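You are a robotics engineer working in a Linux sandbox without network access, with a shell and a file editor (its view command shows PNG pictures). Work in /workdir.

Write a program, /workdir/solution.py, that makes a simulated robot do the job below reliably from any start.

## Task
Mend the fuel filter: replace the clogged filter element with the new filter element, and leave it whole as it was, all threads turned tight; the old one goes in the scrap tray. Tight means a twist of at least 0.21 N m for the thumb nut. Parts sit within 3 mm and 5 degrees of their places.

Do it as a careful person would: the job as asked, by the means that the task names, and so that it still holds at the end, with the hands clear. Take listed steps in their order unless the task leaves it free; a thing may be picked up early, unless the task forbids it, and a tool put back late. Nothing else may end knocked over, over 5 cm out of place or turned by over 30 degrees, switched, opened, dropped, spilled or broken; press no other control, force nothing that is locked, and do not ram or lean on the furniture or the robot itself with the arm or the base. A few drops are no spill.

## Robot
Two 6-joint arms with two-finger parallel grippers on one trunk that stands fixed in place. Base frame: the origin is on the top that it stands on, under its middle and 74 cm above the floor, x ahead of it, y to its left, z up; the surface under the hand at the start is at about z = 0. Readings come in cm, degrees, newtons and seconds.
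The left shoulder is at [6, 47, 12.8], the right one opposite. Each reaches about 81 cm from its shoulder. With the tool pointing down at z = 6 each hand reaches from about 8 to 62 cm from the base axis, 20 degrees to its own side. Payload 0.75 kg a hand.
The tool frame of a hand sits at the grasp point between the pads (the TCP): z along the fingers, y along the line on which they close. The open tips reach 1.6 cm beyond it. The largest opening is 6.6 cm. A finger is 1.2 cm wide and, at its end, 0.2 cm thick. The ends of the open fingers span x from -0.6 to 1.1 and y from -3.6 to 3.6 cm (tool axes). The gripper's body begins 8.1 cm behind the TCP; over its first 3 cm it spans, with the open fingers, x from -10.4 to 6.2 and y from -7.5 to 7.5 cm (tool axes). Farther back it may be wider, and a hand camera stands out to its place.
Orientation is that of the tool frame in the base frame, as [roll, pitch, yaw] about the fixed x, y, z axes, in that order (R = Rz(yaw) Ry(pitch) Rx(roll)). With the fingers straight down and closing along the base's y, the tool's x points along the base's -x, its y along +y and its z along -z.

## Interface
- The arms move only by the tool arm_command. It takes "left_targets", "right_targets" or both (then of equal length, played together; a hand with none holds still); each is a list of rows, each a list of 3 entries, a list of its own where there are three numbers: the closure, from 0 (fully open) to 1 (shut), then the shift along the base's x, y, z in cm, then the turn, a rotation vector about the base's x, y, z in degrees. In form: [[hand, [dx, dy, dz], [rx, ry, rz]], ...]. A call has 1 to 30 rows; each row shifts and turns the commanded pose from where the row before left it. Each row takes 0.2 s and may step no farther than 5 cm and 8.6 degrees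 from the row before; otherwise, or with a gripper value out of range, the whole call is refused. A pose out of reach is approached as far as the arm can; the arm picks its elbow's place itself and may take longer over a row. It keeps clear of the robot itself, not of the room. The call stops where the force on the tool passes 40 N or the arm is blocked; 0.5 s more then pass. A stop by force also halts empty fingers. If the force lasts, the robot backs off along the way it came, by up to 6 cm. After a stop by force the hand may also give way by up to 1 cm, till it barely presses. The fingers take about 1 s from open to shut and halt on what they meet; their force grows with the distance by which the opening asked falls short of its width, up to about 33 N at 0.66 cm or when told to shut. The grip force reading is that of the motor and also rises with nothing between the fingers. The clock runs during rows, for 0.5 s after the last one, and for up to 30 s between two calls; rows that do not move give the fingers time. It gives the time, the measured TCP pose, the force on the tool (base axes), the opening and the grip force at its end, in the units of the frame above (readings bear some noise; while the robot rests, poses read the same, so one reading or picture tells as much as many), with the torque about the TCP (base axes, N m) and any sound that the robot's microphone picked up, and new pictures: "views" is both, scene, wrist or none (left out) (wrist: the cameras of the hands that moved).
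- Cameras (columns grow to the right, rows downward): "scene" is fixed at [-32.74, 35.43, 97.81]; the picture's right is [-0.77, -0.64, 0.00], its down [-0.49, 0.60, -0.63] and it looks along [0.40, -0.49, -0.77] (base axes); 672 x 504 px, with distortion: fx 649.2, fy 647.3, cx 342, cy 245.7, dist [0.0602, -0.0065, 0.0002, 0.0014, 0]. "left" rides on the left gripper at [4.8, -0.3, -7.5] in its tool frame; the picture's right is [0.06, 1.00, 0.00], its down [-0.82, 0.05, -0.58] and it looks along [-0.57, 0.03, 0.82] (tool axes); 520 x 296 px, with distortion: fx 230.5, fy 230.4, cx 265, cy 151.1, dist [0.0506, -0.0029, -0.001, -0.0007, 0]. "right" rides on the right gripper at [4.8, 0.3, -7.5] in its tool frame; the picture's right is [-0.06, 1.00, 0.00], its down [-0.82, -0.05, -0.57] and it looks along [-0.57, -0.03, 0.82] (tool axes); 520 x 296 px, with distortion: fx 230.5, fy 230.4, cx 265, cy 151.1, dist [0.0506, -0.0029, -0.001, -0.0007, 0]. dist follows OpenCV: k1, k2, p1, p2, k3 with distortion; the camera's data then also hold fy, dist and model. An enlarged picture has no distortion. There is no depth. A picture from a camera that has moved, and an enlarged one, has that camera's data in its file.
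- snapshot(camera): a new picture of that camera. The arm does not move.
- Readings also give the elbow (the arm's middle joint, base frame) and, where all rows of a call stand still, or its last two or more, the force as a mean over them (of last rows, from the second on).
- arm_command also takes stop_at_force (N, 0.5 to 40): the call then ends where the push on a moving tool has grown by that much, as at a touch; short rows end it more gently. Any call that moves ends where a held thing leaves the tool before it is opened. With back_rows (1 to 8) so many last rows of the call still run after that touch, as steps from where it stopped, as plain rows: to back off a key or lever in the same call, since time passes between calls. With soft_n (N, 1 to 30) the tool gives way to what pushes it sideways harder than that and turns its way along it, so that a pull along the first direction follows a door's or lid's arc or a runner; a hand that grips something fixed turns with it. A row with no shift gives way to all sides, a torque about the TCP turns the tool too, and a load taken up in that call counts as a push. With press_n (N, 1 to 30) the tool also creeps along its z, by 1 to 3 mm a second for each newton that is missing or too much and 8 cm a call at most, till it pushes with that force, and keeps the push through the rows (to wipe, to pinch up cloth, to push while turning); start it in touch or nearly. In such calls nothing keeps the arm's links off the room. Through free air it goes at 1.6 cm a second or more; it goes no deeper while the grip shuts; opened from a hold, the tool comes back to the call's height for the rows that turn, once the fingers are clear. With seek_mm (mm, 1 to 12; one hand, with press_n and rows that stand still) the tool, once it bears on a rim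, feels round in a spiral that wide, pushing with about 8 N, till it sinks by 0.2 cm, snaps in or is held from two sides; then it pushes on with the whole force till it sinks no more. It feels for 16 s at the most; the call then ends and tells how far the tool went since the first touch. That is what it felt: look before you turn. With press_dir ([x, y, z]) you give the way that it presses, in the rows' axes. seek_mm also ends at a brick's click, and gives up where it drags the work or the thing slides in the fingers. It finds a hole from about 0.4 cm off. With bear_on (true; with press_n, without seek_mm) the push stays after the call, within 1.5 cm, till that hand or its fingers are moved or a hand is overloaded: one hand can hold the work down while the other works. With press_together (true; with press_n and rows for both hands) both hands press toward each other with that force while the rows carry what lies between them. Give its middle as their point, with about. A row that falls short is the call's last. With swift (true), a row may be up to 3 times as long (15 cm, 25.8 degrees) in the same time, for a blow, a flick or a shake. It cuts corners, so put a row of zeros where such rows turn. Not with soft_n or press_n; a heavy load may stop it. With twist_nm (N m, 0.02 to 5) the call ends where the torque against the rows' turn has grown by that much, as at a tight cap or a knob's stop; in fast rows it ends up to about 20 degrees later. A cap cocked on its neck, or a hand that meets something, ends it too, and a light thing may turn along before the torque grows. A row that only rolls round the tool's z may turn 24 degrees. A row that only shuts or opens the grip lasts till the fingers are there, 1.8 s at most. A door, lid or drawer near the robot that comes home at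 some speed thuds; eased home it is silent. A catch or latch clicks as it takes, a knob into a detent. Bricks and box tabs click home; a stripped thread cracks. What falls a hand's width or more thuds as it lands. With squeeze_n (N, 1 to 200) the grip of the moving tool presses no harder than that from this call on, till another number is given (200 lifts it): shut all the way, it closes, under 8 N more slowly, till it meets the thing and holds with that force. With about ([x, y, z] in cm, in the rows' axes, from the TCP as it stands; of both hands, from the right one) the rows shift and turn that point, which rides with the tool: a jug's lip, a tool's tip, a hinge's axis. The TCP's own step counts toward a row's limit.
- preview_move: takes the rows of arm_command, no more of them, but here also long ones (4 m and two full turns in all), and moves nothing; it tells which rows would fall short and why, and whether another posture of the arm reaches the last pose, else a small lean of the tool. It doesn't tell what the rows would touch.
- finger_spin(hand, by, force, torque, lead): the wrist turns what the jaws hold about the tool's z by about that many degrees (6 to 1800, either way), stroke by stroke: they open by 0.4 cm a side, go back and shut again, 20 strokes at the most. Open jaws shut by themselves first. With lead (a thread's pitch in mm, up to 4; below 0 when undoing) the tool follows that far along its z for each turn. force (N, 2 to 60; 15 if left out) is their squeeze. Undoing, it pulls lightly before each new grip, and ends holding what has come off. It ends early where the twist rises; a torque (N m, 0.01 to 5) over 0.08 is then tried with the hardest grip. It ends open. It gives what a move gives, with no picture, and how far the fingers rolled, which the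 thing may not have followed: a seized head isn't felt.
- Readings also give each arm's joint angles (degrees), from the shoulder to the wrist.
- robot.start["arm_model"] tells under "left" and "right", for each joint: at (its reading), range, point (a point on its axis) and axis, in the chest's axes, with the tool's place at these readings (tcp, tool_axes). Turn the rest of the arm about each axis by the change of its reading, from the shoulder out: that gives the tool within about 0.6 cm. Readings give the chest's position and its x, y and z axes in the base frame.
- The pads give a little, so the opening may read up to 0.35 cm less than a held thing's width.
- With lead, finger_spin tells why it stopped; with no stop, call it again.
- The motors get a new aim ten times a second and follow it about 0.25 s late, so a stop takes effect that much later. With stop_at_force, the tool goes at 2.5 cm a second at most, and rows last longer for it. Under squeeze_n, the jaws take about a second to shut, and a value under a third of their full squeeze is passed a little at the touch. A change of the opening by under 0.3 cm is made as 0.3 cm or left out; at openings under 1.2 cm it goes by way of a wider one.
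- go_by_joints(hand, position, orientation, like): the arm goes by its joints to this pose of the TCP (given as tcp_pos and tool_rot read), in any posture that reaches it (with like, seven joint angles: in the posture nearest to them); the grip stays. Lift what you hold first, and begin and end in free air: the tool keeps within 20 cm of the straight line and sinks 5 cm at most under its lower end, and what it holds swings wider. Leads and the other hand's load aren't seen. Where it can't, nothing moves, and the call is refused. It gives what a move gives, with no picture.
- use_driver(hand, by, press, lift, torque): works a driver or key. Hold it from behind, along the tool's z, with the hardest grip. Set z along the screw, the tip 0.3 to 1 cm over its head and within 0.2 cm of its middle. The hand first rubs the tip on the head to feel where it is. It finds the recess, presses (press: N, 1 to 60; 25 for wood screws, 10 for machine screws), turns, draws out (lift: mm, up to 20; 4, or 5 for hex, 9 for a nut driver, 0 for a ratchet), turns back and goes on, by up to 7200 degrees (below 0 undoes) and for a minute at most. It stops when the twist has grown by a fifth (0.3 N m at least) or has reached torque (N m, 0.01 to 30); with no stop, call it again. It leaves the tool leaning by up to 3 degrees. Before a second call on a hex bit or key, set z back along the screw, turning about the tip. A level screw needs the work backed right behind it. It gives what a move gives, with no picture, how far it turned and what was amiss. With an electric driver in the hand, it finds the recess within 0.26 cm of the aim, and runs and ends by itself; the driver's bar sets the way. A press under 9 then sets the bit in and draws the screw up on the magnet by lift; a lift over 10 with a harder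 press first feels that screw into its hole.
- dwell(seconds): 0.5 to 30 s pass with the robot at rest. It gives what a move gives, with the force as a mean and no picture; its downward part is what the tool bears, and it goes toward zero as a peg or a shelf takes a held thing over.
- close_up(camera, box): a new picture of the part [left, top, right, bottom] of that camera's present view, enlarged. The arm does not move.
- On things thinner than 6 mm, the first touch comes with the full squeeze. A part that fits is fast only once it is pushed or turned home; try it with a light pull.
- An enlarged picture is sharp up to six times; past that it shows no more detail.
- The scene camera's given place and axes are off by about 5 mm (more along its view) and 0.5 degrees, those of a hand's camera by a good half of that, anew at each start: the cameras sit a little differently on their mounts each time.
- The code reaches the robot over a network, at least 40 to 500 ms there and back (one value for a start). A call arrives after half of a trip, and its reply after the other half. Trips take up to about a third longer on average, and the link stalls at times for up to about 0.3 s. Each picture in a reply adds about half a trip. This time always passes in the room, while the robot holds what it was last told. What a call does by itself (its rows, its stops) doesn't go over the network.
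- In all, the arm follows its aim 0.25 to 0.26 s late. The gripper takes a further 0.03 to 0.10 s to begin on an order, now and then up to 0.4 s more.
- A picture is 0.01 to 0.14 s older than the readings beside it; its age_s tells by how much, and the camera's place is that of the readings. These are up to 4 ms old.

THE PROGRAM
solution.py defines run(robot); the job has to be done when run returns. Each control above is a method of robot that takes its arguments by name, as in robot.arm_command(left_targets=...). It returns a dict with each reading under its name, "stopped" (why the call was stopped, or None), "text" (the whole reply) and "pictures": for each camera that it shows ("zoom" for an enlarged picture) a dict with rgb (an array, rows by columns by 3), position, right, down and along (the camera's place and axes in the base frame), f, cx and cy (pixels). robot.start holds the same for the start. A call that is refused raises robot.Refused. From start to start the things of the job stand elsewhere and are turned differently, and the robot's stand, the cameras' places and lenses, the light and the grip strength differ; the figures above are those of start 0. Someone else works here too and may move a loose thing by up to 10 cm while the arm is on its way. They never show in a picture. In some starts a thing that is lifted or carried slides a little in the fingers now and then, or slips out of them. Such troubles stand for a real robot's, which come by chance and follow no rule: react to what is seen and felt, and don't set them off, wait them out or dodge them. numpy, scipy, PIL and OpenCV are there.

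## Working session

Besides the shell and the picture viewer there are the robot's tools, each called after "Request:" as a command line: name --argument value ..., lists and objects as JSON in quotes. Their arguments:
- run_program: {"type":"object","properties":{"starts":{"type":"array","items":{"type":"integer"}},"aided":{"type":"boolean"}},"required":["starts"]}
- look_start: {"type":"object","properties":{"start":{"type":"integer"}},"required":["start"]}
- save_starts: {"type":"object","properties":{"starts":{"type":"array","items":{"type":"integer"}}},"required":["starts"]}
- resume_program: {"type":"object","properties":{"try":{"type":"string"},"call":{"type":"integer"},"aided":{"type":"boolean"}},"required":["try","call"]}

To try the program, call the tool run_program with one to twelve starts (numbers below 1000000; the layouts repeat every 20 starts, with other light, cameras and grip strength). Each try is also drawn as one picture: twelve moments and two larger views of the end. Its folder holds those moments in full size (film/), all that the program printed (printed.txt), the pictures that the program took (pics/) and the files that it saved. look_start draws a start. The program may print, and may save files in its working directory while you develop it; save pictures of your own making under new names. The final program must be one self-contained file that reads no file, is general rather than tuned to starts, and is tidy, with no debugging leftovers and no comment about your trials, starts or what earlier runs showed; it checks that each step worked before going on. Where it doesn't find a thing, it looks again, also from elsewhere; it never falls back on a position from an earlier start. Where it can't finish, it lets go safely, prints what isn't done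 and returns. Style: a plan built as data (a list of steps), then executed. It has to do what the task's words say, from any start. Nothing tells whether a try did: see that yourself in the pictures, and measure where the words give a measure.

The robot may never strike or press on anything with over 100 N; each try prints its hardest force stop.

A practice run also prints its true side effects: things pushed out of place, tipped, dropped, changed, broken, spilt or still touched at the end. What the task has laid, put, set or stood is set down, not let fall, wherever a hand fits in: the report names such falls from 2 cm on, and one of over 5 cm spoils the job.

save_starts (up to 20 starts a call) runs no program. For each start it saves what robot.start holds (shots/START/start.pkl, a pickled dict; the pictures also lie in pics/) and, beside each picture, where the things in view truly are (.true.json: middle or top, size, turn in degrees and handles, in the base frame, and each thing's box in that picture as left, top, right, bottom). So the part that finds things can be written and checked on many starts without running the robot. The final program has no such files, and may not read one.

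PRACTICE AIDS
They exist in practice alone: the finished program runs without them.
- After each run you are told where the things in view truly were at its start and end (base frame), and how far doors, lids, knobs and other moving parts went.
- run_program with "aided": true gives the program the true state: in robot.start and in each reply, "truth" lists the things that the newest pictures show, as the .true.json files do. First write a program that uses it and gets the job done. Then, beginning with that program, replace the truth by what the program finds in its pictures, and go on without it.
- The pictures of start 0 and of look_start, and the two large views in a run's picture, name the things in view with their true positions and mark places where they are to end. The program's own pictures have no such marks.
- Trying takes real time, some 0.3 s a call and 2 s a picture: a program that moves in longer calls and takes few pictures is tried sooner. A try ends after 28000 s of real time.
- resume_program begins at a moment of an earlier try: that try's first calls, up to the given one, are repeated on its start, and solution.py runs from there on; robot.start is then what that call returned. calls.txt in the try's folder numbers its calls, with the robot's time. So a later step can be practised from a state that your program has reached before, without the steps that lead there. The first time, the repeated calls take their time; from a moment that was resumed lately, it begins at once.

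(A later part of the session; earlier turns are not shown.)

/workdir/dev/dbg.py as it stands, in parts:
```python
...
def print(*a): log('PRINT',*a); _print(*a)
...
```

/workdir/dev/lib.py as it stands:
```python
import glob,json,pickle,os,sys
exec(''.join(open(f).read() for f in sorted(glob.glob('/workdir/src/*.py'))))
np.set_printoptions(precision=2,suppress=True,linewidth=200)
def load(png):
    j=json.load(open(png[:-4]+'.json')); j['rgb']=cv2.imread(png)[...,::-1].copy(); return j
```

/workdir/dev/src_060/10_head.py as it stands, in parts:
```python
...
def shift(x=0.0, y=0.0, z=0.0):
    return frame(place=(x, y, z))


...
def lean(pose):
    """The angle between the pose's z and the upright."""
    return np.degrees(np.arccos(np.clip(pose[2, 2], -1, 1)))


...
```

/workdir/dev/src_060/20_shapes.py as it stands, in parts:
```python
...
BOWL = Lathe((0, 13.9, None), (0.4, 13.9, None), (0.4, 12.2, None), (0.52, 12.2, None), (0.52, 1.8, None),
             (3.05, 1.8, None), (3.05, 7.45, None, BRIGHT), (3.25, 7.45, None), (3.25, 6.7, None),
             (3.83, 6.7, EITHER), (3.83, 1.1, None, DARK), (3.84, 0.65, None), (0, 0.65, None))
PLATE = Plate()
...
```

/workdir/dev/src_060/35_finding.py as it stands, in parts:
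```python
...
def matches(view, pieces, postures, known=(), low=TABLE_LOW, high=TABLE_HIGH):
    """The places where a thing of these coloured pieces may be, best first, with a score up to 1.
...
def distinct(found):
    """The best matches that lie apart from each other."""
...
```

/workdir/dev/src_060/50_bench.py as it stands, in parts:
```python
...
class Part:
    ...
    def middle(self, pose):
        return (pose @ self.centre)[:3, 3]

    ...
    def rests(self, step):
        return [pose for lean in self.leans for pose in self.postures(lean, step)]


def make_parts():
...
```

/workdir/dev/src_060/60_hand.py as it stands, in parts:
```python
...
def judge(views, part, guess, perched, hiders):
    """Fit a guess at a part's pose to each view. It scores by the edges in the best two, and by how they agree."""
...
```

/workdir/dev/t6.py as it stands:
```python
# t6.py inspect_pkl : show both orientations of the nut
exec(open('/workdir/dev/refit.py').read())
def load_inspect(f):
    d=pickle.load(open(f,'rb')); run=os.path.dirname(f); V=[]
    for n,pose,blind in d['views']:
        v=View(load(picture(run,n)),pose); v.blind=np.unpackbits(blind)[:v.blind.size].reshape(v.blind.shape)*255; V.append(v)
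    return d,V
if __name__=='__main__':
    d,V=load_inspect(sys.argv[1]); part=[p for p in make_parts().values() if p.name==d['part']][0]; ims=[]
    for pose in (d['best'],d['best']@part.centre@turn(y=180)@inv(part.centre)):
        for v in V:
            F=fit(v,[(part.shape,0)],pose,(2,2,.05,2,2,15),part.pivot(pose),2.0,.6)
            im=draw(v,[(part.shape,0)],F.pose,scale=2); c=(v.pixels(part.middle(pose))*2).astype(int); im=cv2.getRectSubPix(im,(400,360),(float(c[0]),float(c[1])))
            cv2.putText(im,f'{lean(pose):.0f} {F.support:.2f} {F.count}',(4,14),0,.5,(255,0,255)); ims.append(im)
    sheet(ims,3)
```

```bash
cd /workdir && cat dev/refit.py; python3 dev/t6.py runs/061_start3103/inspect_226.pkl; sed -n 140,165p runs/061_start3103/log.txt | sed 's/  */ /g' | cut -c1-200
```

```text
exec(open('/workdir/dev/lib.py').read())
def picture(run,n):
    # the n-th call's picture
    names=[l.split() for l in open(f'{run}/calls.txt')]; k=sum(1 for l in names[:n] if l[-1] in('snapshot','close_up'))
    return sorted(f for f in glob.glob(f'{run}/pics/*.png') if not os.path.basename(f).startswith('000'))[k-1]
def saved(f):
    d=pickle.load(open(f,'rb')); run=f.split('/fits')[0]; p=load(picture(run,d['pic'])); v=View(p,d['cam'])
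    v.blind=np.unpackbits(d['blind'])[:v.blind.size].reshape(v.blind.shape)*255; return d,v
def draw(view,model,pose,others=(),scale=1,text=''):
    im=np.ascontiguousarray(cv2.resize(view.rgb[...,::-1],None,fx=scale,fy=scale,interpolation=cv2.INTER_CUBIC)); rows=outline(view,model,pose,others)
    px,n=in_picture(view,rows,pose); off,cl=nearest_edges(view,px,n,rows[:,9],2.0); ok=view.shows(px)
    for p,o,c in zip((px[ok]+.5)*scale-.5,off[ok],cl[ok]): cv2.circle(im,(int(round(p[0])),int(round(p[1]))),1,(0,255,0) if c>.15 and abs(o)<1.3 else (0,0,255),-1)
    cv2.putText(im,text,(4,12),0,.42,(255,0,255)); return im
def sheet(ims,cols,name='pics/m.png'):
    ims=ims+[ims[0]*0]*(-len(ims)%cols); cv2.imwrite(name,np.vstack([np.hstack(ims[k:k+cols]) for k in range(0,len(ims),cols)]))
[460s #214] PRINT put the clogged element in the scrap tray: the clogged element slipped out of the fingers
[463s #215] travel right [25.38 -2.86 22. ] tilt 0 j6 3 err [-0.17 0.24 0.18 0.06 -0.41 -0.03]
[463s #216] TRUTH moved clogged filter element [ 27. -15. 5.9] -> [26.4 6.6 3. ] tilt 90
[463s #216] matches [(0.67, [29.4, 6.3]), (0.5, [34.8, 6.3]), (0.36, [33.0, 0.6])]
[466s #217] travel right [25.38 -2.86 22. ] tilt 0 j6 3 err [-0.27 0.47 0.15 0.54 -0.3 -0. ]
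[466s #218] matches [(0.67, [29.4, 6.3]), (0.49, [34.8, 6.3]), (0.36, [33.0, 0.6])]
[466s #218] tray [29.4 6.3 0. ] 90.0 [[30.0, 6.0, 0.4], -90.0]
[470s #219] travel right [24.88 -7.04 22. ] tilt 0 j6 3 err [-0.13 0.55 -0.63 0.12 0.09 0.1 ]
[470s #220] matches [(0.86, [25.8, 3.1]), (0.56, [26.4, 7.2]), (0.49, [30.2, 5.2])]
[475s #221] travel right [15.87 5.86 20.16] tilt 10 j6 93 err [-0.22 0.43 0.38 1.17 -0.48 0.13]
[480s #223] travel right [22.71 -1.25 20.7 ] tilt 0 j6 3 err [-0.26 0.21 -0.66 -0.7 0.33 0.21]
[485s #225] travel right [32.53 -0.22 20.16] tilt 10 j6 -87 err [-0.14 0.45 0.2 0.34 -0.62 0.08]
[485s #226] judge [26.05 6.54 3.1 ] lean 92 to 90 score 0.45 [0.44, 0.5, 0.4]
[485s #226] judge [27.32 9.18 5.15] lean 134 to 137 score 0.3 [0.18, 0.27, 0.33]
[485s #226] judge [25.62 5.85 4.05] lean 74 to -1 score 0.25 [0.42, 0.24, 0.29]
[485s #226] inspected clogged element [25.8 7.2 2.7] False true [26.4, 6.6, 3.0] tilt 90 yaw 180.0
[515s #227] travel right [16.04 5.53 19.08] tilt 20 j6 94 err [-0.19 0.32 -0.65 0.15 -0.32 0.17]
[520s #229] travel right [22.83 -1.64 18.86] tilt 10 j6 3 err [-0.2 0.2 -0.64 -0.66 0.44 0.14]
[525s #231] travel right [32.66 -0.63 19.08] tilt 20 j6 -89 err [-0.12 0.41 0.22 0.36 -0.61 0.14]
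[525s #232] judge [25.84 6.57 3.1 ] lean 89 to 91 score 0.41 [0.55, 0.34, 0.34]
[525s #232] judge [25.64 8.88 5.26] lean 29 to 119 score 0.27 [0.24, 0.32, 0.19]
[525s #232] judge [26. 8.94 5.15] lean 136 to 94 score 0.26 [0.16, 0.36, 0.28]
[525s #232] inspected clogged element [27. 9.6 2.7] False true [26.4, 6.6, 3.0] tilt 90 yaw 180.0
[559s #234] travel right [ 28.02 -46.99 32. ] tilt 0 j6 3 err [-0.22 0.09 -0.38 -0.47 0.57 -0.05]
[559s #235] matches [(0.75, [27.0, 1.9]), (0.67, [59.6, -74.9]), (0.65, [-13.5, 9.7])]
[572s #238] travel left [22.3 -1.24 22.9 ] tilt 20 j6 0 err [-0.02 -0.13 -0.03 0.13 0.22 0.13]Traceback (most recent call last):
  File "/workdir/dev/t6.py", line 9, in <module>
    d,V=load_inspect(sys.argv[1]); part=[p for p in make_parts().values() if p.name==d['part']][0]; ims=[]
        ~~~~~~~~~~~~^^^^^^^^^^^^^
  File "/workdir/dev/t6.py", line 6, in load_inspect
    v=View(load(picture(run,n)),pose); v.blind=np.unpackbits(blind)[:v.blind.size].reshape(v.blind.shape)*255; V.append(v)
                                               ~~~~~~~~~~~~~~~~~~~~~~~~~~~~~~~~~~~~~~~~~~~^^^^^^^^^^^^^^^
ValueError: cannot reshape array of size 153400 into shape (296,520)
```

```bash
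cd /workdir && ls runs/061_start3103/pics | wc -l; ls runs/061_start3103/pics | head -100 | tr '\n' ' '; grep -c -E "snapshot|close_up" runs/061_start3103/calls.txt; sed -n 215,232p runs/061_start3103/calls.txt; ls runs/061_start3103/fits | grep -E "^22[0-9]"
```

```text
1138
000_left.json 000_left.png 000_right.json 000_right.png 000_scene.json 000_scene.png 004_scene.json 004_scene.png 009_right.json 009_right.png 011_zoom.json 011_zoom.png 012_zoom.json 012_zoom.png 015_zoom.json 015_zoom.png 018_zoom.json 018_zoom.png 020_zoom.json 020_zoom.png 021_zoom.json 021_zoom.png 024_right.json 024_right.png 029_right.json 029_right.png 032_right.json 032_right.png 035_scene.json 035_scene.png 038_right.json 038_right.png 041_scene.json 041_scene.png 045_zoom.json 045_zoom.png 048_zoom.json 048_zoom.png 050_zoom.json 050_zoom.png 1000_right.json 1000_right.png 1005_zoom.json 1005_zoom.png 1007_zoom.json 1007_zoom.png 1009_zoom.json 1009_zoom.png 1014_right.json 1014_right.png 1016_right.json 1016_right.png 1018_zoom.json 1018_zoom.png 1020_zoom.json 1020_zoom.png 1022_zoom.json 1022_zoom.png 1023_scene.json 1023_scene.png 1026_left.json 1026_left.png 1029_zoom.json 1029_zoom.png 1031_zoom.json 1031_zoom.png 1033_zoom.json 1033_zoom.png 1036_left.json 1036_left.png 1038_left.json 1038_left.png 1043_zoom.json 1043_zoom.png 1045_zoom.json 1045_zoom.png 1047_zoom.json 1047_zoom.png 1048_scene.json 1048_scene.png 1050_right.json 1050_right.png 1055_zoom.json 1055_zoom.png 1057_zoom.json 1057_zoom.png 1059_zoom.json 1059_zoom.png 1063_right.json 1063_right.png 1065_right.json 1065_right.png 1067_zoom.json 1067_zoom.png 1069_zoom.json 1069_zoom.png 1071_zoom.json 1071_zoom.png 1074_zoom.json 1074_zoom.png 566
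215 463.1 s arm_command
216 463.5 s snapshot
217 466.3 s arm_command
218 466.7 s snapshot
219 470.0 s arm_command
220 470.4 s snapshot
221 475.4 s arm_command
222 475.8 s close_up
223 480.2 s arm_command
224 480.7 s close_up
225 485.1 s arm_command
226 485.5 s close_up
227 515.0 s arm_command
228 515.5 s close_up
229 520.1 s arm_command
230 520.5 s close_up
231 525.1 s arm_command
232 525.5 s close_up
222_038.jpg
222_038.pkl
224_039.jpg
224_039.pkl
226_040.jpg
226_040.pkl
228_041.jpg
228_041.pkl
```

```bash
cd /workdir && sed -i "s#return sorted(f for f in glob.glob(f'{run}/pics/\*.png') if not os.path.basename(f).startswith('000'))\[k-1\]#return sorted((f for f in glob.glob(f'{run}/pics/*.png') if not os.path.basename(f).startswith('000')),key=lambda f:int(os.path.basename(f).split('_')[0]))[k-1]#" dev/refit.py && python3 dev/t6.py runs/061_start3103/inspect_226.pkl
```

```text
(no output)
```

View /workdir/pics/m.png

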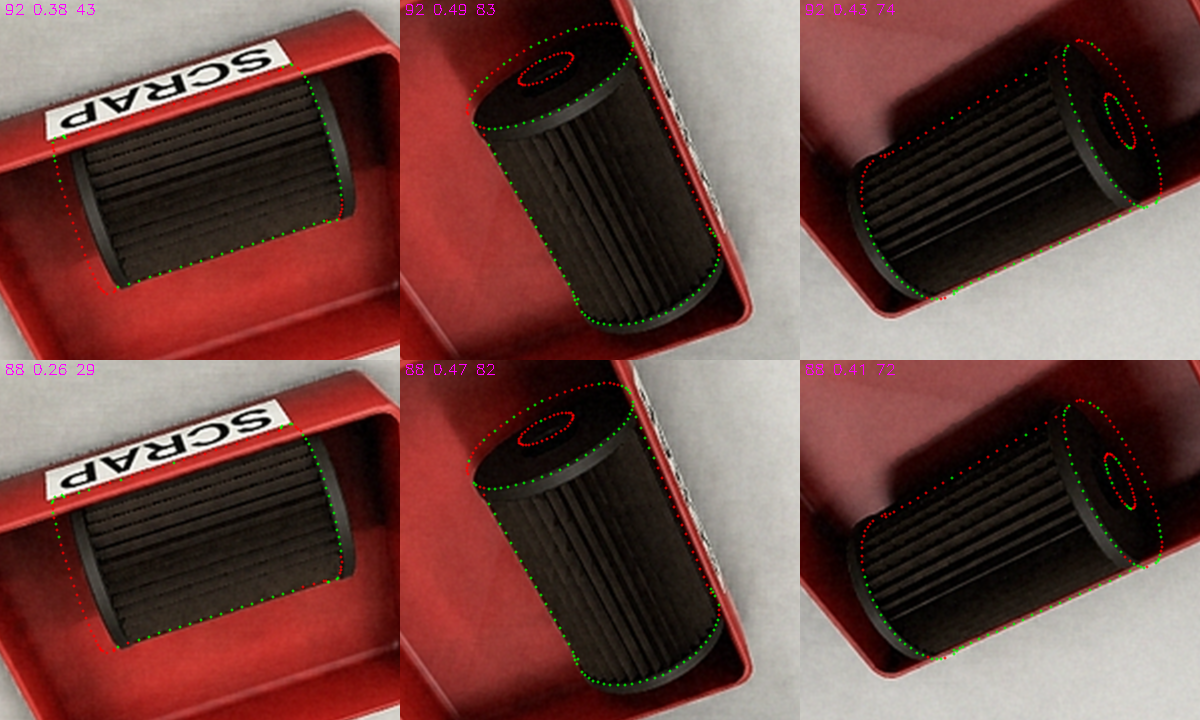

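```bash
cd /workdir && cat dev/lib.py | head -40; grep -l . runs/*/inspect_*.pkl | wc -l; python3 - <<'P'
import pickle,glob,numpy as np
from collections import Counter
C=Counter()
for f in sorted(glob.glob('runs/*/inspect_*.pkl')):
    try: d=pickle.load(open(f,'rb'))
    except Exception as e: continue
    t=d['truth']
    ok= t is not None and 'centre' in t and np.linalg.norm(np.array(t['centre'])[:2]-d['near'][:2])<5
    C[(f.split('/')[1][:3],d['part'],bool(d['perched']),bool(ok) if t else None)]+=1
runs=Counter()
for k,v in C.items(): runs[k[0]]+=v
print(runs)
D=Counter()
for k,v in C.items(): D[k[1:]]+=v
for k in sorted(D,key=str): print(k,D[k])
P
```

```text
import glob,json,pickle,os,sys
exec(''.join(open(f).read() for f in sorted(glob.glob('/workdir/src/*.py'))))
np.set_printoptions(precision=2,suppress=True,linewidth=200)
def load(png):
    j=json.load(open(png[:-4]+'.json')); j['rgb']=cv2.imread(png)[...,::-1].copy(); return j
523
Counter({'061': 141, '037': 49, '045': 35, '036': 32, '050': 29, '034': 25, '035': 25, '043': 24, '054': 22, '057': 22, '038': 18, '049': 16, '059': 16, '044': 13, '060': 13, '042': 12, '053': 9, '047': 6, '051': 6, '055': 6, '056': 3, '052': 1})
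('clogged element', False, False) 74
('clogged element', False, True) 53
('clogged element', True, False) 6
('clogged element', True, None) 1
('clogged element', True, True) 9
('cover', False, False) 5
('cover', False, None) 3
('cover', False, True) 39
('cover', True, False) 2
('cover', True, True) 21
('new element', False, None) 3
('new element', False, True) 162
('new element', True, False) 3
('thumb nut', False, False) 4
('thumb nut', False, None) 10
('thumb nut', False, True) 122
('thumb nut', True, False) 4
('thumb nut', True, True) 2
```

```bash
cd /workdir && cat > dev/t18.py <<'P'
# re-judge saved inspections under variants
exec(open('/workdir/dev/t6.py').read().split("if __name__")[0])
import time
def variant(V,kind):
    for v in V:
        light={'mean':v.colour.mean(2),'max':v.colour.max(2),'red':v.colour[...,0]}[kind]
        v.tones=np.dstack([light,v.colour[...,0]-v.colour[...,2]])
def err(part,pose,t): return (part.middle(pose)-np.array(t['centre'])).round(1) if t else None
for f in sys.argv[1:]:
    d,V=load_inspect(f); part=[p for p in make_parts().values() if p.name==d['part']][0]; near=d['near']
    seen=[m for v in V for m in matches(v,part.pieces,part.rests(45),d['known'],near[:2]-3.3,near[:2]+3.2)]
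    spots=[shift(*part.middle(m.pose)[:2],0.4) for m in distinct(seen)[:2]]
    print(f,[s[:2,3] for s in spots],d['truth'] and d['truth']['centre'])
    for kind in('mean','max'):
        variant(V,kind); t=time.time()
        R=lambda G: sorted((judge(V,part,g,False,[]) for g in G),key=lambda m:-m.score)
        a=R(s@p for s in spots for p in part.rests(20)); b=R(m.pose for m in a[:3])
        print('  ',kind,'first',round(a[0].score,2),round(lean(a[0].pose)),err(part,a[0].pose,d['truth']),'again',round(b[0].score,2),round(lean(b[0].pose)),err(part,b[0].pose,d['truth']),f'{time.time()-t:.0f}s')
P
python3 - <<'P' > /tmp/tray_list
import pickle,glob,numpy as np
for f in sorted(glob.glob('/workdir/runs/*/inspect_*.pkl')):
    d=pickle.load(open(f,'rb')); t=d['truth']
    if d['part']=='clogged element' and not d['perched'] and t and np.linalg.norm(np.array(t['centre'])[:2]-d['near'][:2])<5 and 2.85<t['centre'][2]<3.3: print(f[9:])
P
wc -l /tmp/tray_list; cat /tmp/tray_list | tr '\n' ' '
```

```text
10 /tmp/tray_list
runs/061_start3103/inspect_1091.pkl runs/061_start3103/inspect_1185.pkl runs/061_start3103/inspect_1315.pkl runs/061_start3103/inspect_1410.pkl runs/061_start3103/inspect_226.pkl runs/061_start3103/inspect_232.pkl runs/061_start3103/inspect_453.pkl runs/061_start3103/inspect_618.pkl runs/061_start3103/inspect_662.pkl runs/061_start3103/inspect_863.pkl 
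```

```bash
cd /workdir && cat /tmp/tray_list | xargs -P2 -n5 python3 dev/t18.py
```

```text
runs/061_start3103/inspect_232.pkl [array([26.1,  7.2]), array([27.3,  7.5])] [26.4, 6.6, 3.0]
   mean first 0.32 92 [-0.3  1.   0.1] again 0.46 91 [-0.4 -0.   0.1] 3s
   max first 0.37 91 [-0.2  0.2  0.1] again 0.61 91 [-0.4  0.3  0.1] 2s
runs/061_start3103/inspect_453.pkl [array([27. ,  6.3]), array([25.8,  7.2])] [26.4, 6.6, 3.0]
   mean first 0.23 92 [0.1 2.2 0.1] again 0.23 89 [ 0.8 -0.4  0.1] 2s
   max first 0.36 92 [ 0.4 -0.1  0.1] again 0.58 89 [ 0.3 -0.3  0.1] 2s
runs/061_start3103/inspect_618.pkl [array([27. ,  6.3]), array([26.1,  7.2])] [26.4, 6.6, 3.0]
   mean first 0.21 90 [ 0.5 -0.1  0.1] again 0.56 89 [ 0.4 -0.3  0.1] 2s
   max first 0.35 90 [ 0.3 -0.3  0.1] again 0.45 93 [ 0.4 -0.1  0.1] 2s
runs/061_start3103/inspect_662.pkl [array([27. ,  6.3]), array([26.1,  7.2])] [26.4, 6.6, 3.0]
   mean first 0.25 91 [0.1 2.1 0.1] again 0.28 93 [0.3 2.3 0.1] 2s
   max first 0.3 88 [ 0.7 -0.2  0.1] again 0.6 89 [ 0.3 -0.3  0.1] 2s
runs/061_start3103/inspect_863.pkl [array([27. ,  6.3]), array([25.8,  7.2])] [26.4, 6.6, 3.0]
   mean first 0.24 92 [0.1 2.1 0.1] again 0.31 93 [0.3 2.3 0.1] 2s
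   max first 0.37 89 [ 0.4 -0.2  0.1] again 0.6 89 [ 0.4 -0.3  0.1] 2s
runs/061_start3103/inspect_1091.pkl [array([27. ,  6.3]), array([26.1,  8.7])] [26.4, 6.6, 3.0]
   mean first 0.31 92 [0.2 2.6 0.1] again 0.34 94 [0.3 2.2 0.1] 3s
   max first 0.36 90 [0.3 2.9 0.1] again 0.5 90 [ 0.4 -0.2  0.1] 3s
runs/061_start3103/inspect_1185.pkl [array([27. ,  6.3]), array([25.8,  7.2])] [26.4, 6.6, 3.0]
   mean first 0.23 89 [ 0.9 -0.6  0.1] again 0.43 89 [ 0.6 -0.6  0.1] 2s
   max first 0.41 89 [ 0.4 -0.4  0.1] again 0.56 89 [ 0.4 -0.3  0.1] 2s
runs/061_start3103/inspect_1315.pkl [array([27. ,  6.3]), array([26.1,  9. ])] [26.4, 6.6, 3.0]
   mean first 0.3 92 [0.1 2.6 0.1] again 0.38 89 [ 0.5 -0.6  0.1] 2s
   max first 0.26 91 [ 0.5 -0.1  0.1] again 0.56 89 [ 0.3 -0.3  0.1] 2s
runs/061_start3103/inspect_1410.pkl [array([27. ,  6.3]), array([25.8,  7.2])] [26.4, 6.6, 3.0]
   mean first 0.22 89 [ 0.9 -0.6  0.1] again 0.43 89 [ 0.6 -0.6  0.1] 2s
   max first 0.32 89 [ 0.6 -0.2  0.1] again 0.56 89 [ 0.4 -0.2  0.1] 2s
runs/061_start3103/inspect_226.pkl [array([26.1,  6.9]), array([27. ,  7.5])] [26.4, 6.6, 3.0]
   mean first 0.22 90 [-0.4  1.3  0.1] again 0.45 92 [-0.4 -0.3  0.1] 2s
   max first 0.37 92 [-0.1  0.2  0.1] again 0.46 93 [-0.3 -0.2  0.1] 2s
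```

```bash
cd /workdir && cat > dev/t19.py <<'P'
# re-judge all saved inspections under variants; writes pickle
exec(open('/workdir/dev/t6.py').read().split("if __name__")[0])
cv2.setNumThreads(1)
def variant(V,kind):
    for v in V:
        light={'mean':v.colour.mean(2),'max':v.colour.max(2)}[kind]
        v.tones=np.dstack([light,v.colour[...,0]-v.colour[...,2]])
files=sorted(glob.glob('runs/*/inspect_*.pkl'))[int(sys.argv[1])::2]; out=[]
for f in files:
    try: d,V=load_inspect(f)
    except Exception as e: continue
    P=make_parts(); key=[k for k,p in P.items() if p.name==d['part']][0]; part=P[key]; near=d['near']; t=d['truth']; perched=bool(d['perched'])
    if t is None or 'filter' not in d or 'known' not in d: continue
    hid=[(PLATE,0),(BOWL,0)]+[(P[k].shape,P[k].seat) for k in {'nut':['cover'],'cover':['new']}.get(key,[])]
    hid=[(s,d['filter']@shift(z=z)) for s,z in hid]
    if perched: spots=[d['filter']@shift(z=z) for z in part.perches]
    else:
        seen=[m for v in V for m in matches(v,part.pieces,part.rests(45),d['known'],near[:2]-3.3,near[:2]+3.2)]
        spots=[shift(*part.middle(m.pose)[:2],0.0) for m in distinct(seen)[:2]]
    if not spots: continue
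    row=dict(f=f,key=key,perched=perched,truth=t,near=near)
    for kind in('mean','max'):
        variant(V,kind)
        R=lambda G: sorted((judge(V,part,g,perched,hid) for g in G),key=lambda m:-m.score)
        a=R(s@p for s in spots for p in ([shift()] if perched else part.rests(20))); b=R(m.pose for m in a[:4])
        row[kind]=[(float(m.score),part.middle(m.pose),lean(m.pose)) for m in(a[0],b[0])]
    out.append(row); pickle.dump(out,open(f'/tmp/t19_{sys.argv[1]}.pkl','wb'))
P
export OMP_NUM_THREADS=1 OPENBLAS_NUM_THREADS=1; (python3 dev/t19.py 0 & python3 dev/t19.py 1; wait) 2>&1 | tail
```

```text
(no output)
```

```bash
cd /workdir && cat > dev/t20.py <<'P'
import pickle,numpy as np
R=pickle.load(open('/tmp/t19_0.pkl','rb'))+pickle.load(open('/tmp/t19_1.pkl','rb'))
print(len(R))
from collections import defaultdict
G=defaultdict(list)
for r in R:
    c=np.array(r['truth']['centre']); there=np.linalg.norm(c[:2]-r['near'][:2])<6.5 and (c[2]>4.5)==(r['near'][2]>4.5 or r['perched'] and c[2]>4.5) or np.linalg.norm(c-r['near'])<5
    G[(r['key'],r['perched'],bool(there))].append(r)
for k in sorted(G):
    print(k,len(G[k]))
    for kind in('mean','max'):
        for i in(0,1):
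            s=np.array([r[kind][i][0] for r in G[k]]); e=np.array([np.linalg.norm(r[kind][i][1][:2]-np.array(r['truth']['centre'])[:2]) for r in G[k]])
            print('   ',kind,i,'score',np.percentile(s,[0,10,50,90,100]).round(2),'>0.4:',(s>.4).sum(),'>0.6:',(s>.6).sum(),'wrong place & >.4:',((s>.4)&(e>1.3)).sum())
P
python3 dev/t20.py
```

```text
172
('cover', False, False) 4
    mean 0 score [0.1  0.1  0.11 0.26 0.33] >0.4: 0 >0.6: 0 wrong place & >.4: 0
    mean 1 score [0.07 0.08 0.12 0.28 0.34] >0.4: 0 >0.6: 0 wrong place & >.4: 0
    max 0 score [0.1  0.1  0.12 0.2  0.24] >0.4: 0 >0.6: 0 wrong place & >.4: 0
    max 1 score [0.05 0.06 0.08 0.11 0.12] >0.4: 0 >0.6: 0 wrong place & >.4: 0
('cover', False, True) 14
    mean 0 score [0.72 0.76 0.79 0.85 0.9 ] >0.4: 14 >0.6: 14 wrong place & >.4: 0
    mean 1 score [0.71 0.76 0.79 0.86 0.9 ] >0.4: 14 >0.6: 14 wrong place & >.4: 0
    max 0 score [0.72 0.76 0.79 0.85 0.9 ] >0.4: 14 >0.6: 14 wrong place & >.4: 0
    max 1 score [0.72 0.76 0.79 0.86 0.9 ] >0.4: 14 >0.6: 14 wrong place & >.4: 0
('cover', True, False) 2
    mean 0 score [0.09 0.11 0.18 0.26 0.28] >0.4: 0 >0.6: 0 wrong place & >.4: 0
    mean 1 score [0.09 0.09 0.09 0.1  0.1 ] >0.4: 0 >0.6: 0 wrong place & >.4: 0
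    max 0 score [0.05 0.07 0.16 0.25 0.27] >0.4: 0 >0.6: 0 wrong place & >.4: 0
    max 1 score [0.13 0.14 0.17 0.2  0.21] >0.4: 0 >0.6: 0 wrong place & >.4: 0
('cover', True, True) 21
    mean 0 score [0.15 0.22 0.3  0.77 0.8 ] >0.4: 8 >0.6: 8 wrong place & >.4: 0
    mean 1 score [0.17 0.2  0.34 0.78 0.78] >0.4: 9 >0.6: 8 wrong place & >.4: 0
    max 0 score [0.18 0.21 0.28 0.76 0.79] >0.4: 8 >0.6: 8 wrong place & >.4: 0
    max 1 score [0.19 0.26 0.34 0.76 0.79] >0.4: 9 >0.6: 8 wrong place & >.4: 0
('new', False, True) 17
    mean 0 score [0.73 0.88 0.92 0.97 0.98] >0.4: 17 >0.6: 17 wrong place & >.4: 0
    mean 1 score [0.74 0.89 0.92 0.97 0.98] >0.4: 17 >0.6: 17 wrong place & >.4: 0
    max 0 score [0.73 0.89 0.92 0.97 0.98] >0.4: 17 >0.6: 17 wrong place & >.4: 0
    max 1 score [0.73 0.89 0.93 0.97 0.98] >0.4: 17 >0.6: 17 wrong place & >.4: 0
('new', True, False) 3
    mean 0 score [0.19 0.19 0.19 0.21 0.22] >0.4: 0 >0.6: 0 wrong place & >.4: 0
    mean 1 score [0.21 0.22 0.26 0.3  0.31] >0.4: 0 >0.6: 0 wrong place & >.4: 0
    max 0 score [0.19 0.19 0.2  0.21 0.22] >0.4: 0 >0.6: 0 wrong place & >.4: 0
    max 1 score [0.1  0.12 0.2  0.22 0.22] >0.4: 0 >0.6: 0 wrong place & >.4: 0
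('nut', False, False) 3
    mean 0 score [0.15 0.19 0.33 0.37 0.39] >0.4: 0 >0.6: 0 wrong place & >.4: 0
    mean 1 score [0.11 0.14 0.26 0.32 0.33] >0.4: 0 >0.6: 0 wrong place & >.4: 0
    max 0 score [0.16 0.19 0.3  0.33 0.33] >0.4: 0 >0.6: 0 wrong place & >.4: 0
    max 1 score [0.15 0.17 0.25 0.32 0.34] >0.4: 0 >0.6: 0 wrong place & >.4: 0
('nut', False, True) 2
    mean 0 score [0.41 0.45 0.6  0.76 0.8 ] >0.4: 2 >0.6: 1 wrong place & >.4: 0
    mean 1 score [0.41 0.45 0.6  0.76 0.8 ] >0.4: 2 >0.6: 1 wrong place & >.4: 0
    max 0 score [0.41 0.44 0.58 0.72 0.76] >0.4: 2 >0.6: 1 wrong place & >.4: 0
    max 1 score [0.43 0.46 0.59 0.72 0.76] >0.4: 2 >0.6: 1 wrong place & >.4: 0
('nut', True, False) 4
    mean 0 score [0.   0.   0.01 0.03 0.03] >0.4: 0 >0.6: 0 wrong place & >.4: 0
    mean 1 score [0.   0.   0.04 0.17 0.21] >0.4: 0 >0.6: 0 wrong place & >.4: 0
    max 0 score [0.   0.   0.01 0.03 0.03] >0.4: 0 >0.6: 0 wrong place & >.4: 0
    max 1 score [0.   0.   0.04 0.16 0.21] >0.4: 0 >0.6: 0 wrong place & >.4: 0
('nut', True, True) 2
    mean 0 score [0.87 0.87 0.87 0.87 0.87] >0.4: 2 >0.6: 2 wrong place & >.4: 0
    mean 1 score [0.85 0.85 0.85 0.85 0.85] >0.4: 2 >0.6: 2 wrong place & >.4: 0
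    max 0 score [0.87 0.87 0.87 0.87 0.87] >0.4: 2 >0.6: 2 wrong place & >.4: 0
    max 1 score [0.85 0.85 0.85 0.85 0.85] >0.4: 2 >0.6: 2 wrong place & >.4: 0
('old', False, False) 69
    mean 0 score [0.03 0.08 0.19 0.28 0.38] >0.4: 0 >0.6: 0 wrong place & >.4: 0
    mean 1 score [0.04 0.11 0.18 0.24 0.34] >0.4: 0 >0.6: 0 wrong place & >.4: 0
    max 0 score [0.03 0.08 0.18 0.26 0.38] >0.4: 0 >0.6: 0 wrong place & >.4: 0
    max 1 score [0.04 0.11 0.18 0.27 0.36] >0.4: 0 >0.6: 0 wrong place & >.4: 0
('old', False, True) 16
    mean 0 score [0.21 0.23 0.34 0.39 0.69] >0.4: 1 >0.6: 1 wrong place & >.4: 0
    mean 1 score [0.08 0.14 0.34 0.49 0.68] >0.4: 4 >0.6: 1 wrong place & >.4: 0
    max 0 score [0.2  0.21 0.45 0.59 0.69] >0.4: 9 >0.6: 1 wrong place & >.4: 0
    max 1 score [0.19 0.2  0.57 0.64 0.69] >0.4: 11 >0.6: 6 wrong place & >.4: 0
('old', True, False) 6
    mean 0 score [0.2  0.21 0.22 0.23 0.23] >0.4: 0 >0.6: 0 wrong place & >.4: 0
    mean 1 score [0.12 0.15 0.21 0.22 0.22] >0.4: 0 >0.6: 0 wrong place & >.4: 0
    max 0 score [0.21 0.21 0.22 0.22 0.22] >0.4: 0 >0.6: 0 wrong place & >.4: 0
    max 1 score [0.02 0.1  0.21 0.3  0.33] >0.4: 0 >0.6: 0 wrong place & >.4: 0
('old', True, True) 9
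    mean 0 score [0.59 0.63 0.66 0.68 0.68] >0.4: 9 >0.6: 8 wrong place & >.4: 0
    mean 1 score [0.59 0.62 0.65 0.67 0.7 ] >0.4: 9 >0.6: 8 wrong place & >.4: 0
    max 0 score [0.6  0.63 0.66 0.69 0.69] >0.4: 9 >0.6: 9 wrong place & >.4: 0
    max 1 score [0.59 0.64 0.66 0.68 0.7 ] >0.4: 9 >0.6: 8 wrong place & >.4: 0
```

```bash
cd /workdir && cat dev/stage2.py; cat dev/t17.py; ls runs/061_start3108/state* runs/061_start3103/state*; grep -n -E "=====|DROP|next move|PRINT|released|TEXT" runs/061_start3108/log.txt | sed 's/  */ /g' | cut -c1-190 | tail -50
```

```text
def _lay(job,key,lean_,only=None,slopes=None):
    part=job.bench.parts[key]; G=part.grips; A=Part.alike
    def goals():
        return [spot@p for spot in job.bench.free_spots(4,9) for p in part.postures(lean_,60)]
    if only: part.grips=[g for g in G if g.width==only]
    if slopes: Part.alike=lambda s,pose,yaws:(lambda r: r if abs(pose[2,2])>.85 else r[[k for k in range(len(r)) if k%5 in slopes]])(A(s,pose,yaws))
    try:
        hand,spot=job.fetch(key,goals); log('  tool',hand.arm.pose()[:3,:3].round(2).tolist()); hand.set_down(spot)
    finally: part.grips=G; Part.alike=A
    job.find(key)
def _try(title,action,*parts):
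    return Step(title,action,parts)
STAGE=PLAN[:8]+[_try('lay nut 90',_lay,'nut',90),_try('nut faces',_lay,'nut',90,1.75),_try('nut faces lean',_lay,'nut',90,1.75,(3,4)),_try('nut lean',_lay,'nut',90,3.1,(1,2)),_try('nut back',_lay,'nut',0),
  _try('lay cover 90',_lay,'cover',90),_try('cover lean',_lay,'cover',90,3.1,(3,4)),_try('cover back',_lay,'cover',0),
  _try('lay new 90',_lay,'new',90),_try('new lean',_lay,'new',90,None,(3,4))]+PLAN[8:]
ATTEMPTS=3
def run(robot):
    job=Job(robot)
    for step in STAGE:
        if not carry_out(job,step): carry_out(job,ENDING[0])
    carry_out(job,ENDING[1])
# staged: looks behind the pole, then parts let go off-centre over the stud
def _peek(job):
    for hand,s in zip(job.hands,(1,-1)):
        job.make_way(hand)
        for x,y in((-18,9.9),(-9,8),(-12,2),(-5,5),(-20,16)):
            for roll in(80,0,-80):
                try: hand.watch(np.array([x,s*y,3.]),roll=roll)
                except Trouble as t: print('peek',hand.arm.side,x,y,roll,t)
            try: hand.park()
            except Trouble as t: print('park',hand.arm.side,x,y,t)
def _hang(job,key,off,ang,z):
    part=job.bench.parts[key]
    hand,_=job.fetch(key,lambda:[job.bench.filter@shift(z=part.seat)],lambda h,g:0<=g.tilt<=30)
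    t=hand.offer(hand.filter@shift(z=part.seat),STUD_TOP+.8-part.seat)
    hand.move(shift(*off*heading(ang)[:2],STUD_TOP+.8-part.seat)@t@inv(hand.hold)); hand.move(shift(*off*heading(ang)[:2],z-part.seat)@t@inv(hand.hold))
    hand.release(LOST); hand.move(shift(z=6)@hand.arm.pose())
STAGE=PLAN[:7]+[Step('peek',_peek)]+[Step('hang cover',_hang,['cover',2.0,30,11.3]),PLAN[6],PLAN[7],Step('hang new',_hang,['new',3.3,200,8.5]),PLAN[8],Step('hang cover',_hang,['cover',1.6,290,11.3])]+PLAN[9:]
ATTEMPTS=4
def run(robot):
    job=Job(robot)
    for step in STAGE:
        if not carry_out(job,step): break
    carry_out(job,ENDING[0]); carry_out(job,ENDING[1])
runs/061_start3103/state_0.pkl
runs/061_start3103/state_109.pkl
runs/061_start3103/state_128.pkl
runs/061_start3103/state_1523.pkl
runs/061_start3103/state_16.pkl
runs/061_start3103/state_163.pkl
runs/061_start3103/state_23.pkl
runs/061_start3103/state_27.pkl
runs/061_start3103/state_36.pkl
runs/061_start3108/state_0.pkl
runs/061_start3108/state_107.pkl
runs/061_start3108/state_125.pkl
runs/061_start3108/state_15.pkl
runs/061_start3108/state_22.pkl
runs/061_start3108/state_28.pkl
runs/061_start3108/state_37.pkl
runs/061_start3108/state_405.pkl
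runs/061_start3108/state_455.pkl
runs/061_start3108/state_533.pkl
runs/061_start3108/state_578.pkl
runs/061_start3108/state_594.pkl
362:[1197s #563] TEXT ["right hand out of reach, approached as far as the arm can: row 1 (row 1: the arm would meet the robot's body; short by 2.1 cm and 4.0 degrees)"]
363:[1198s #564] PRINT put the cover on: the right arm was stopped
364:[1198s #564] next move cover right grip tilt -140 w 0.4 to [-12. -18. 3.7] lean 90 to 0 STOP cpu 7.8
365:[1210s #565] TEXT ["right hand out of reach, approached as far as the arm can: row 16 (row 16: the arm would meet the robot's body; short by 1.2 cm and 2.0 degrees)"]
366:[1210s #566] PRINT put the cover on: the right arm was stopped
367:[1210s #566] next move cover right grip tilt -140 w 0.4 to [-12. -18. 3.7] lean 90 to 0 STOP cpu 7.7
368:[1223s #567] TEXT ["right hand out of reach, approached as far as the arm can: row 22 (row 22: the arm would meet the robot's body; short by 0.3 cm and 0.0 degrees)"]
369:[1224s #568] PRINT put the cover on: the right arm was stopped
370:[1224s #568] next move cover right grip tilt -140 w 0.4 to [-12. -18. 3.7] lean 90 to 0 STOP cpu 7.9
371:[1237s #569] TEXT ["right hand out of reach, approached as far as the arm can: row 22 (row 22: the arm would meet the robot's body; short by 2.5 cm and 4.0 degrees)"]
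372:[1238s #570] PRINT put the cover on: the right arm was stopped
373:[1238s #570] next move cover right grip tilt -140 w 0.4 to [-12. -18. 3.7] lean 90 to 0 STOP cpu 8.0
374:[1251s #571] TEXT ["right hand out of reach, approached as far as the arm can: row 21 (row 21: the arm would meet the robot's body; short by 2.5 cm and 4.0 degrees)"]
375:[1252s #572] PRINT put the cover on: the right arm was stopped
376:[1252s #572] next move cover right grip tilt -140 w 0.4 to [-12. -18. 3.7] lean 90 to 0 STOP cpu 8.2
377:[1265s #573] TEXT ["right hand out of reach, approached as far as the arm can: row 22 (row 22: the arm would meet the robot's body; short by 2.4 cm and 3.0 degrees)"]
378:[1266s #574] PRINT put the cover on: the right arm was stopped
379:[1266s #574] next move cover right grip tilt -140 w 0.4 to [-12. -18. 3.7] lean 90 to 0 STOP cpu 7.5
380:[1278s #575] TEXT ["right hand out of reach, approached as far as the arm can: row 22 (row 22: the arm would meet the robot's body; short by 2.5 cm and 4.0 degrees)"]
381:[1279s #576] PRINT put the cover on: the right arm was stopped
382:[1279s #576] next move cover right grip tilt -140 w 0.4 to [-12. -18. 3.7] lean 90 to 0 STOP cpu 8.4
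383:[1292s #577] TEXT ["right hand out of reach, approached as far as the arm can: row 22 (row 22: the arm would meet the robot's body; short by 2.5 cm and 4.0 degrees)"]
384:[1293s #578] PRINT put the cover on: the right arm was stopped
385:[1293s #578] ===== set down what the hands hold
386:[1293s #578] next move cover right grip tilt -140 w 0.4 to [-12. -18. 3.7] lean 90 to 0 STOP cpu 8.5
387:[1307s #579] TEXT ["right hand out of reach, approached as far as the arm can: row 22 (row 22: the arm would meet the robot's body; short by 2.2 cm and 3.0 degrees)"]
388:[1308s #580] PRINT set down what the hands hold: the right arm was stopped
389:[1308s #580] next move cover right grip tilt -140 w 0.4 to [-12. -18. 3.7] lean 90 to 0 STOP cpu 8.6
390:[1321s #581] TEXT ["right hand out of reach, approached as far as the arm can: row 22 (row 22: the arm would meet the robot's body; short by 2.5 cm and 4.0 degrees)"]
391:[1322s #582] PRINT set down what the hands hold: the right arm was stopped
392:[1322s #582] next move cover right grip tilt -140 w 0.4 to [-12. -18. 3.7] lean 90 to 0 STOP cpu 8.7
393:[1336s #583] TEXT ["right hand out of reach, approached as far as the arm can: row 22 (row 22: the arm would meet the robot's body; short by 2.3 cm and 3.0 degrees)"]
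394:[1337s #584] PRINT set down what the hands hold: the right arm was stopped
395:[1337s #584] next move cover right grip tilt -140 w 0.4 to [-12. -18. 3.7] lean 90 to 0 STOP cpu 8.9
396:[1351s #585] TEXT ["right hand out of reach, approached as far as the arm can: row 22 (row 22: the arm would meet the robot's body; short by 2.5 cm and 4.0 degrees)"]
397:[1352s #586] PRINT set down what the hands hold: the right arm was stopped
398:[1352s #586] next move cover right grip tilt -140 w 0.4 to [-12. -18. 3.7] lean 90 to 0 STOP cpu 8.9
399:[1366s #587] TEXT ["right hand out of reach, approached as far as the arm can: row 22 (row 22: the arm would meet the robot's body; short by 2.5 cm and 4.0 degrees)"]
400:[1366s #588] PRINT set down what the hands hold: the right arm was stopped
401:[1366s #588] next move cover right grip tilt -140 w 0.4 to [-12. -18. 3.7] lean 90 to 0 STOP cpu 9.0
402:[1380s #589] TEXT ["right hand out of reach, approached as far as the arm can: row 22 (row 22: the arm would meet the robot's body; short by 2.5 cm and 4.0 degrees)"]
403:[1381s #590] PRINT set down what the hands hold: the right arm was stopped
404:[1381s #590] next move cover right grip tilt -140 w 0.4 to [-12. -18. 3.7] lean 90 to 0 STOP cpu 9.2
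405:[1396s #591] TEXT ["right hand out of reach, approached as far as the arm can: row 22 (row 22: the arm would meet the robot's body; short by 2.5 cm and 4.0 degrees)"]
406:[1396s #592] PRINT set down what the hands hold: the right arm was stopped
407:[1396s #592] next move cover right grip tilt -140 w 0.4 to [-12. -18. 3.7] lean 90 to 0 STOP cpu 9.1
408:[1411s #593] TEXT ["right hand out of reach, approached as far as the arm can: row 22 (row 22: the arm would meet the robot's body; short by 2.5 cm and 4.0 degrees)"]
409:[1411s #594] PRINT set down what the hands hold: the right arm was stopped
410:[1411s #594] ===== take the hands away
411:[1412s #595] PRINT Not done: put the cover on; start the thumb nut on its thread; turn the thumb nut tight; see that the scrap tray is in its place; set down what the hands hold
```

```bash
cd /workdir && sed -n 335,364p runs/061_start3108/log.txt | sed 's/  */ /g' | cut -c1-200; cat dev/feas2.py
```

```text
[1074s #467] next move new element right grip tilt 0 w 5.3 to [11.38 -9.71 5.9 ] lean 0 to 0 goal cpu 0.7
[1084s #469] travel right [ 22.47 -29.2 13.4 ] tilt 0 j6 -14 err [-0.14 -0.01 -0.2 -0.6 0.35 -0.39]
[1087s #471] measure new element 2.5 True (0.82, [0.05, -0.07, 0.18, -0.32, -0.07, -0.0]) [ 22.52 -29.22 4.28] lean 0 to -88 true -
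[1089s #473] settle [-0.01 -0.02 0. -0.09 0.34 0.18] F [ 0.9 1.7 -0.5]
[1089s #474] measure new element 0.8 True (0.82, [-0.02, -0.01, -0.0, -0.35, 0.01, 0.0]) [ 22.5 -29.24 4.28] lean 0 to -88 true -
[1096s #483] advance -> None n 9 end [0.01 0.04 0.01] Fz [1, 1, 0, 0, 1, 1, 0, 0, 1] Fxy [0.5 0.9]
[1096s #484] measure new element 0.6 True (0.83, [0.01, 0.03, 0.05, -0.27, -0.28, -0.01]) [ 22.51 -29.21 4.33] lean 0 to -88 true -
[1096s #484] settle [ 0. 0.01 -0.04 0.16 0.06 0.07] F [0.5 0.9 1. ]
[1098s #485] closed new element 5.26 32.8
[1108s #487] travel right [11.38 -9.71 23.9 ] tilt 0 j6 0 err [-0.1 -0.09 0.17 0.12 -0.12 -0.11]
[1111s #489] hold new element [0.88, 0.47, 0.37] d [-0.2 -0.01 -0.1 0.28 0.7 0. ] [11.29 -9.59 20.33] lean 1 to 137 true -
[1116s #494] settle [-0.03 -0.02 0.02 0.15 0.16 -0.11] F [ 0.7 -0.1 0.2]
[1116s #494] settle [-0.03 -0.02 0.02 0.15 0.16 -0.11] F [ 0.7 -0.1 0.2]
[1142s #528] advance -> 0.08 n 34 end [-0. 0.02 0.08] Fz [1, 0, 1, 0, 1, 1, 0, 0, 1, 0, 0, 0, 0, 1, 0, 1, 1, 0, 0, 0, -1, 1, 1, 0, 0, -1, 0, 1, 0, -1, 0, 0, 1, 12] Fxy [-0.3 -4.8]
[1144s #530] released new element 0 [11.39 -9.7 5.98] lean 0 to 172
[1149s #532] travel right [ 10.66 -14.66 21. ] tilt 0 j6 0 err [ 0.04 -0.12 0.27 0.14 -0.45 0.09]
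[1149s #533] seated new element True [(0.86, [0.03, 0.14, -0.06, -0.36, 0.07, -0.05]), (0.68, [-0.04, -0.07, 0.05, 1.41, 0.39, -0.0])] true -
[1149s #533] ===== put the cover on
[1149s #533] next move cover right grip tilt -140 w 0.4 to [-12. -18. 3.7] lean 90 to 0 STOP cpu 7.7
[1162s #535] travel right [ 16.09 -26.21 11.28] tilt 40 j6 105 err [-0.16 0.08 0.02 -0.12 0.39 0.35]
[1166s #537] measure cover 2.5 True (0.97, [-0.13, -0.06, 0.1, -0.42, 0.37, 0.72]) [ 20.02 -21.44 3. ] lean 180 to 166 true -
[1168s #539] settle [ 0.04 -0.09 0.03 0.34 -0.09 0.11] F [ 0.2 1.7 -0.6]
[1168s #540] measure cover 0.8 True (0.95, [0.0, 0.02, 0.03, -0.49, 0.45, -3.82]) [ 20.03 -21.42 3.03] lean 180 to 162 true -
[1178s #553] advance -> None n 13 end [0.03 0.12 0.03] Fz [0, 0, 1, 2, 2, 1, 1, 1, 3, 2, 1, 2, 2] Fxy [-0.3 0.1]
[1178s #554] measure cover 0.6 True (0.87, [0.06, -0.02, 0.0, -0.46, 0.69, -1.86]) [ 20.09 -21.44 3.03] lean 180 to 160 true -
[1182s #559] settle [-0.02 -0.03 -0.04 -0.27 -0.32 0.27] F [-0.1 0. 1.3]
[1184s #560] closed cover 0.41 33.2
[1197s #563] TEXT ["right hand out of reach, approached as far as the arm can: row 1 (row 1: the arm would meet the robot's body; short by 2.1 cm and 4.0 degrees)"]
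[1198s #564] PRINT put the cover on: the right arm was stopped
[1198s #564] next move cover right grip tilt -140 w 0.4 to [-12. -18. 3.7] lean 90 to 0 STOP cpu 7.8
exec(open('/workdir/dev/feas.py').read().split("if __name__")[0])
for path in sys.argv[2:]:
    job=restore(Rb,path); b=job.bench; p=b.parts['nut']; R=[]
    for spot,l,pose in cases(job,'nut',[0,90,90,180],int(sys.argv[1])):
        p.state,p.pose=LOOSE,pose
        A={h:h.alike(p,pose) for h in job.hands}
        ok=any(h.stance(p,A[h],g) for h in job.hands for g in p.grips)
        ok2=ok
        if not ok:
            try: job.makeshift_move(p); ok2=True
            except Trouble: pass
            _print('  ',spot[:2].round(1),l,ok2,'filter',b.filter[:2,3].round(0))
        R.append((ok,ok2))
    _print(path,1-np.mean(R,0),flush=True)
```

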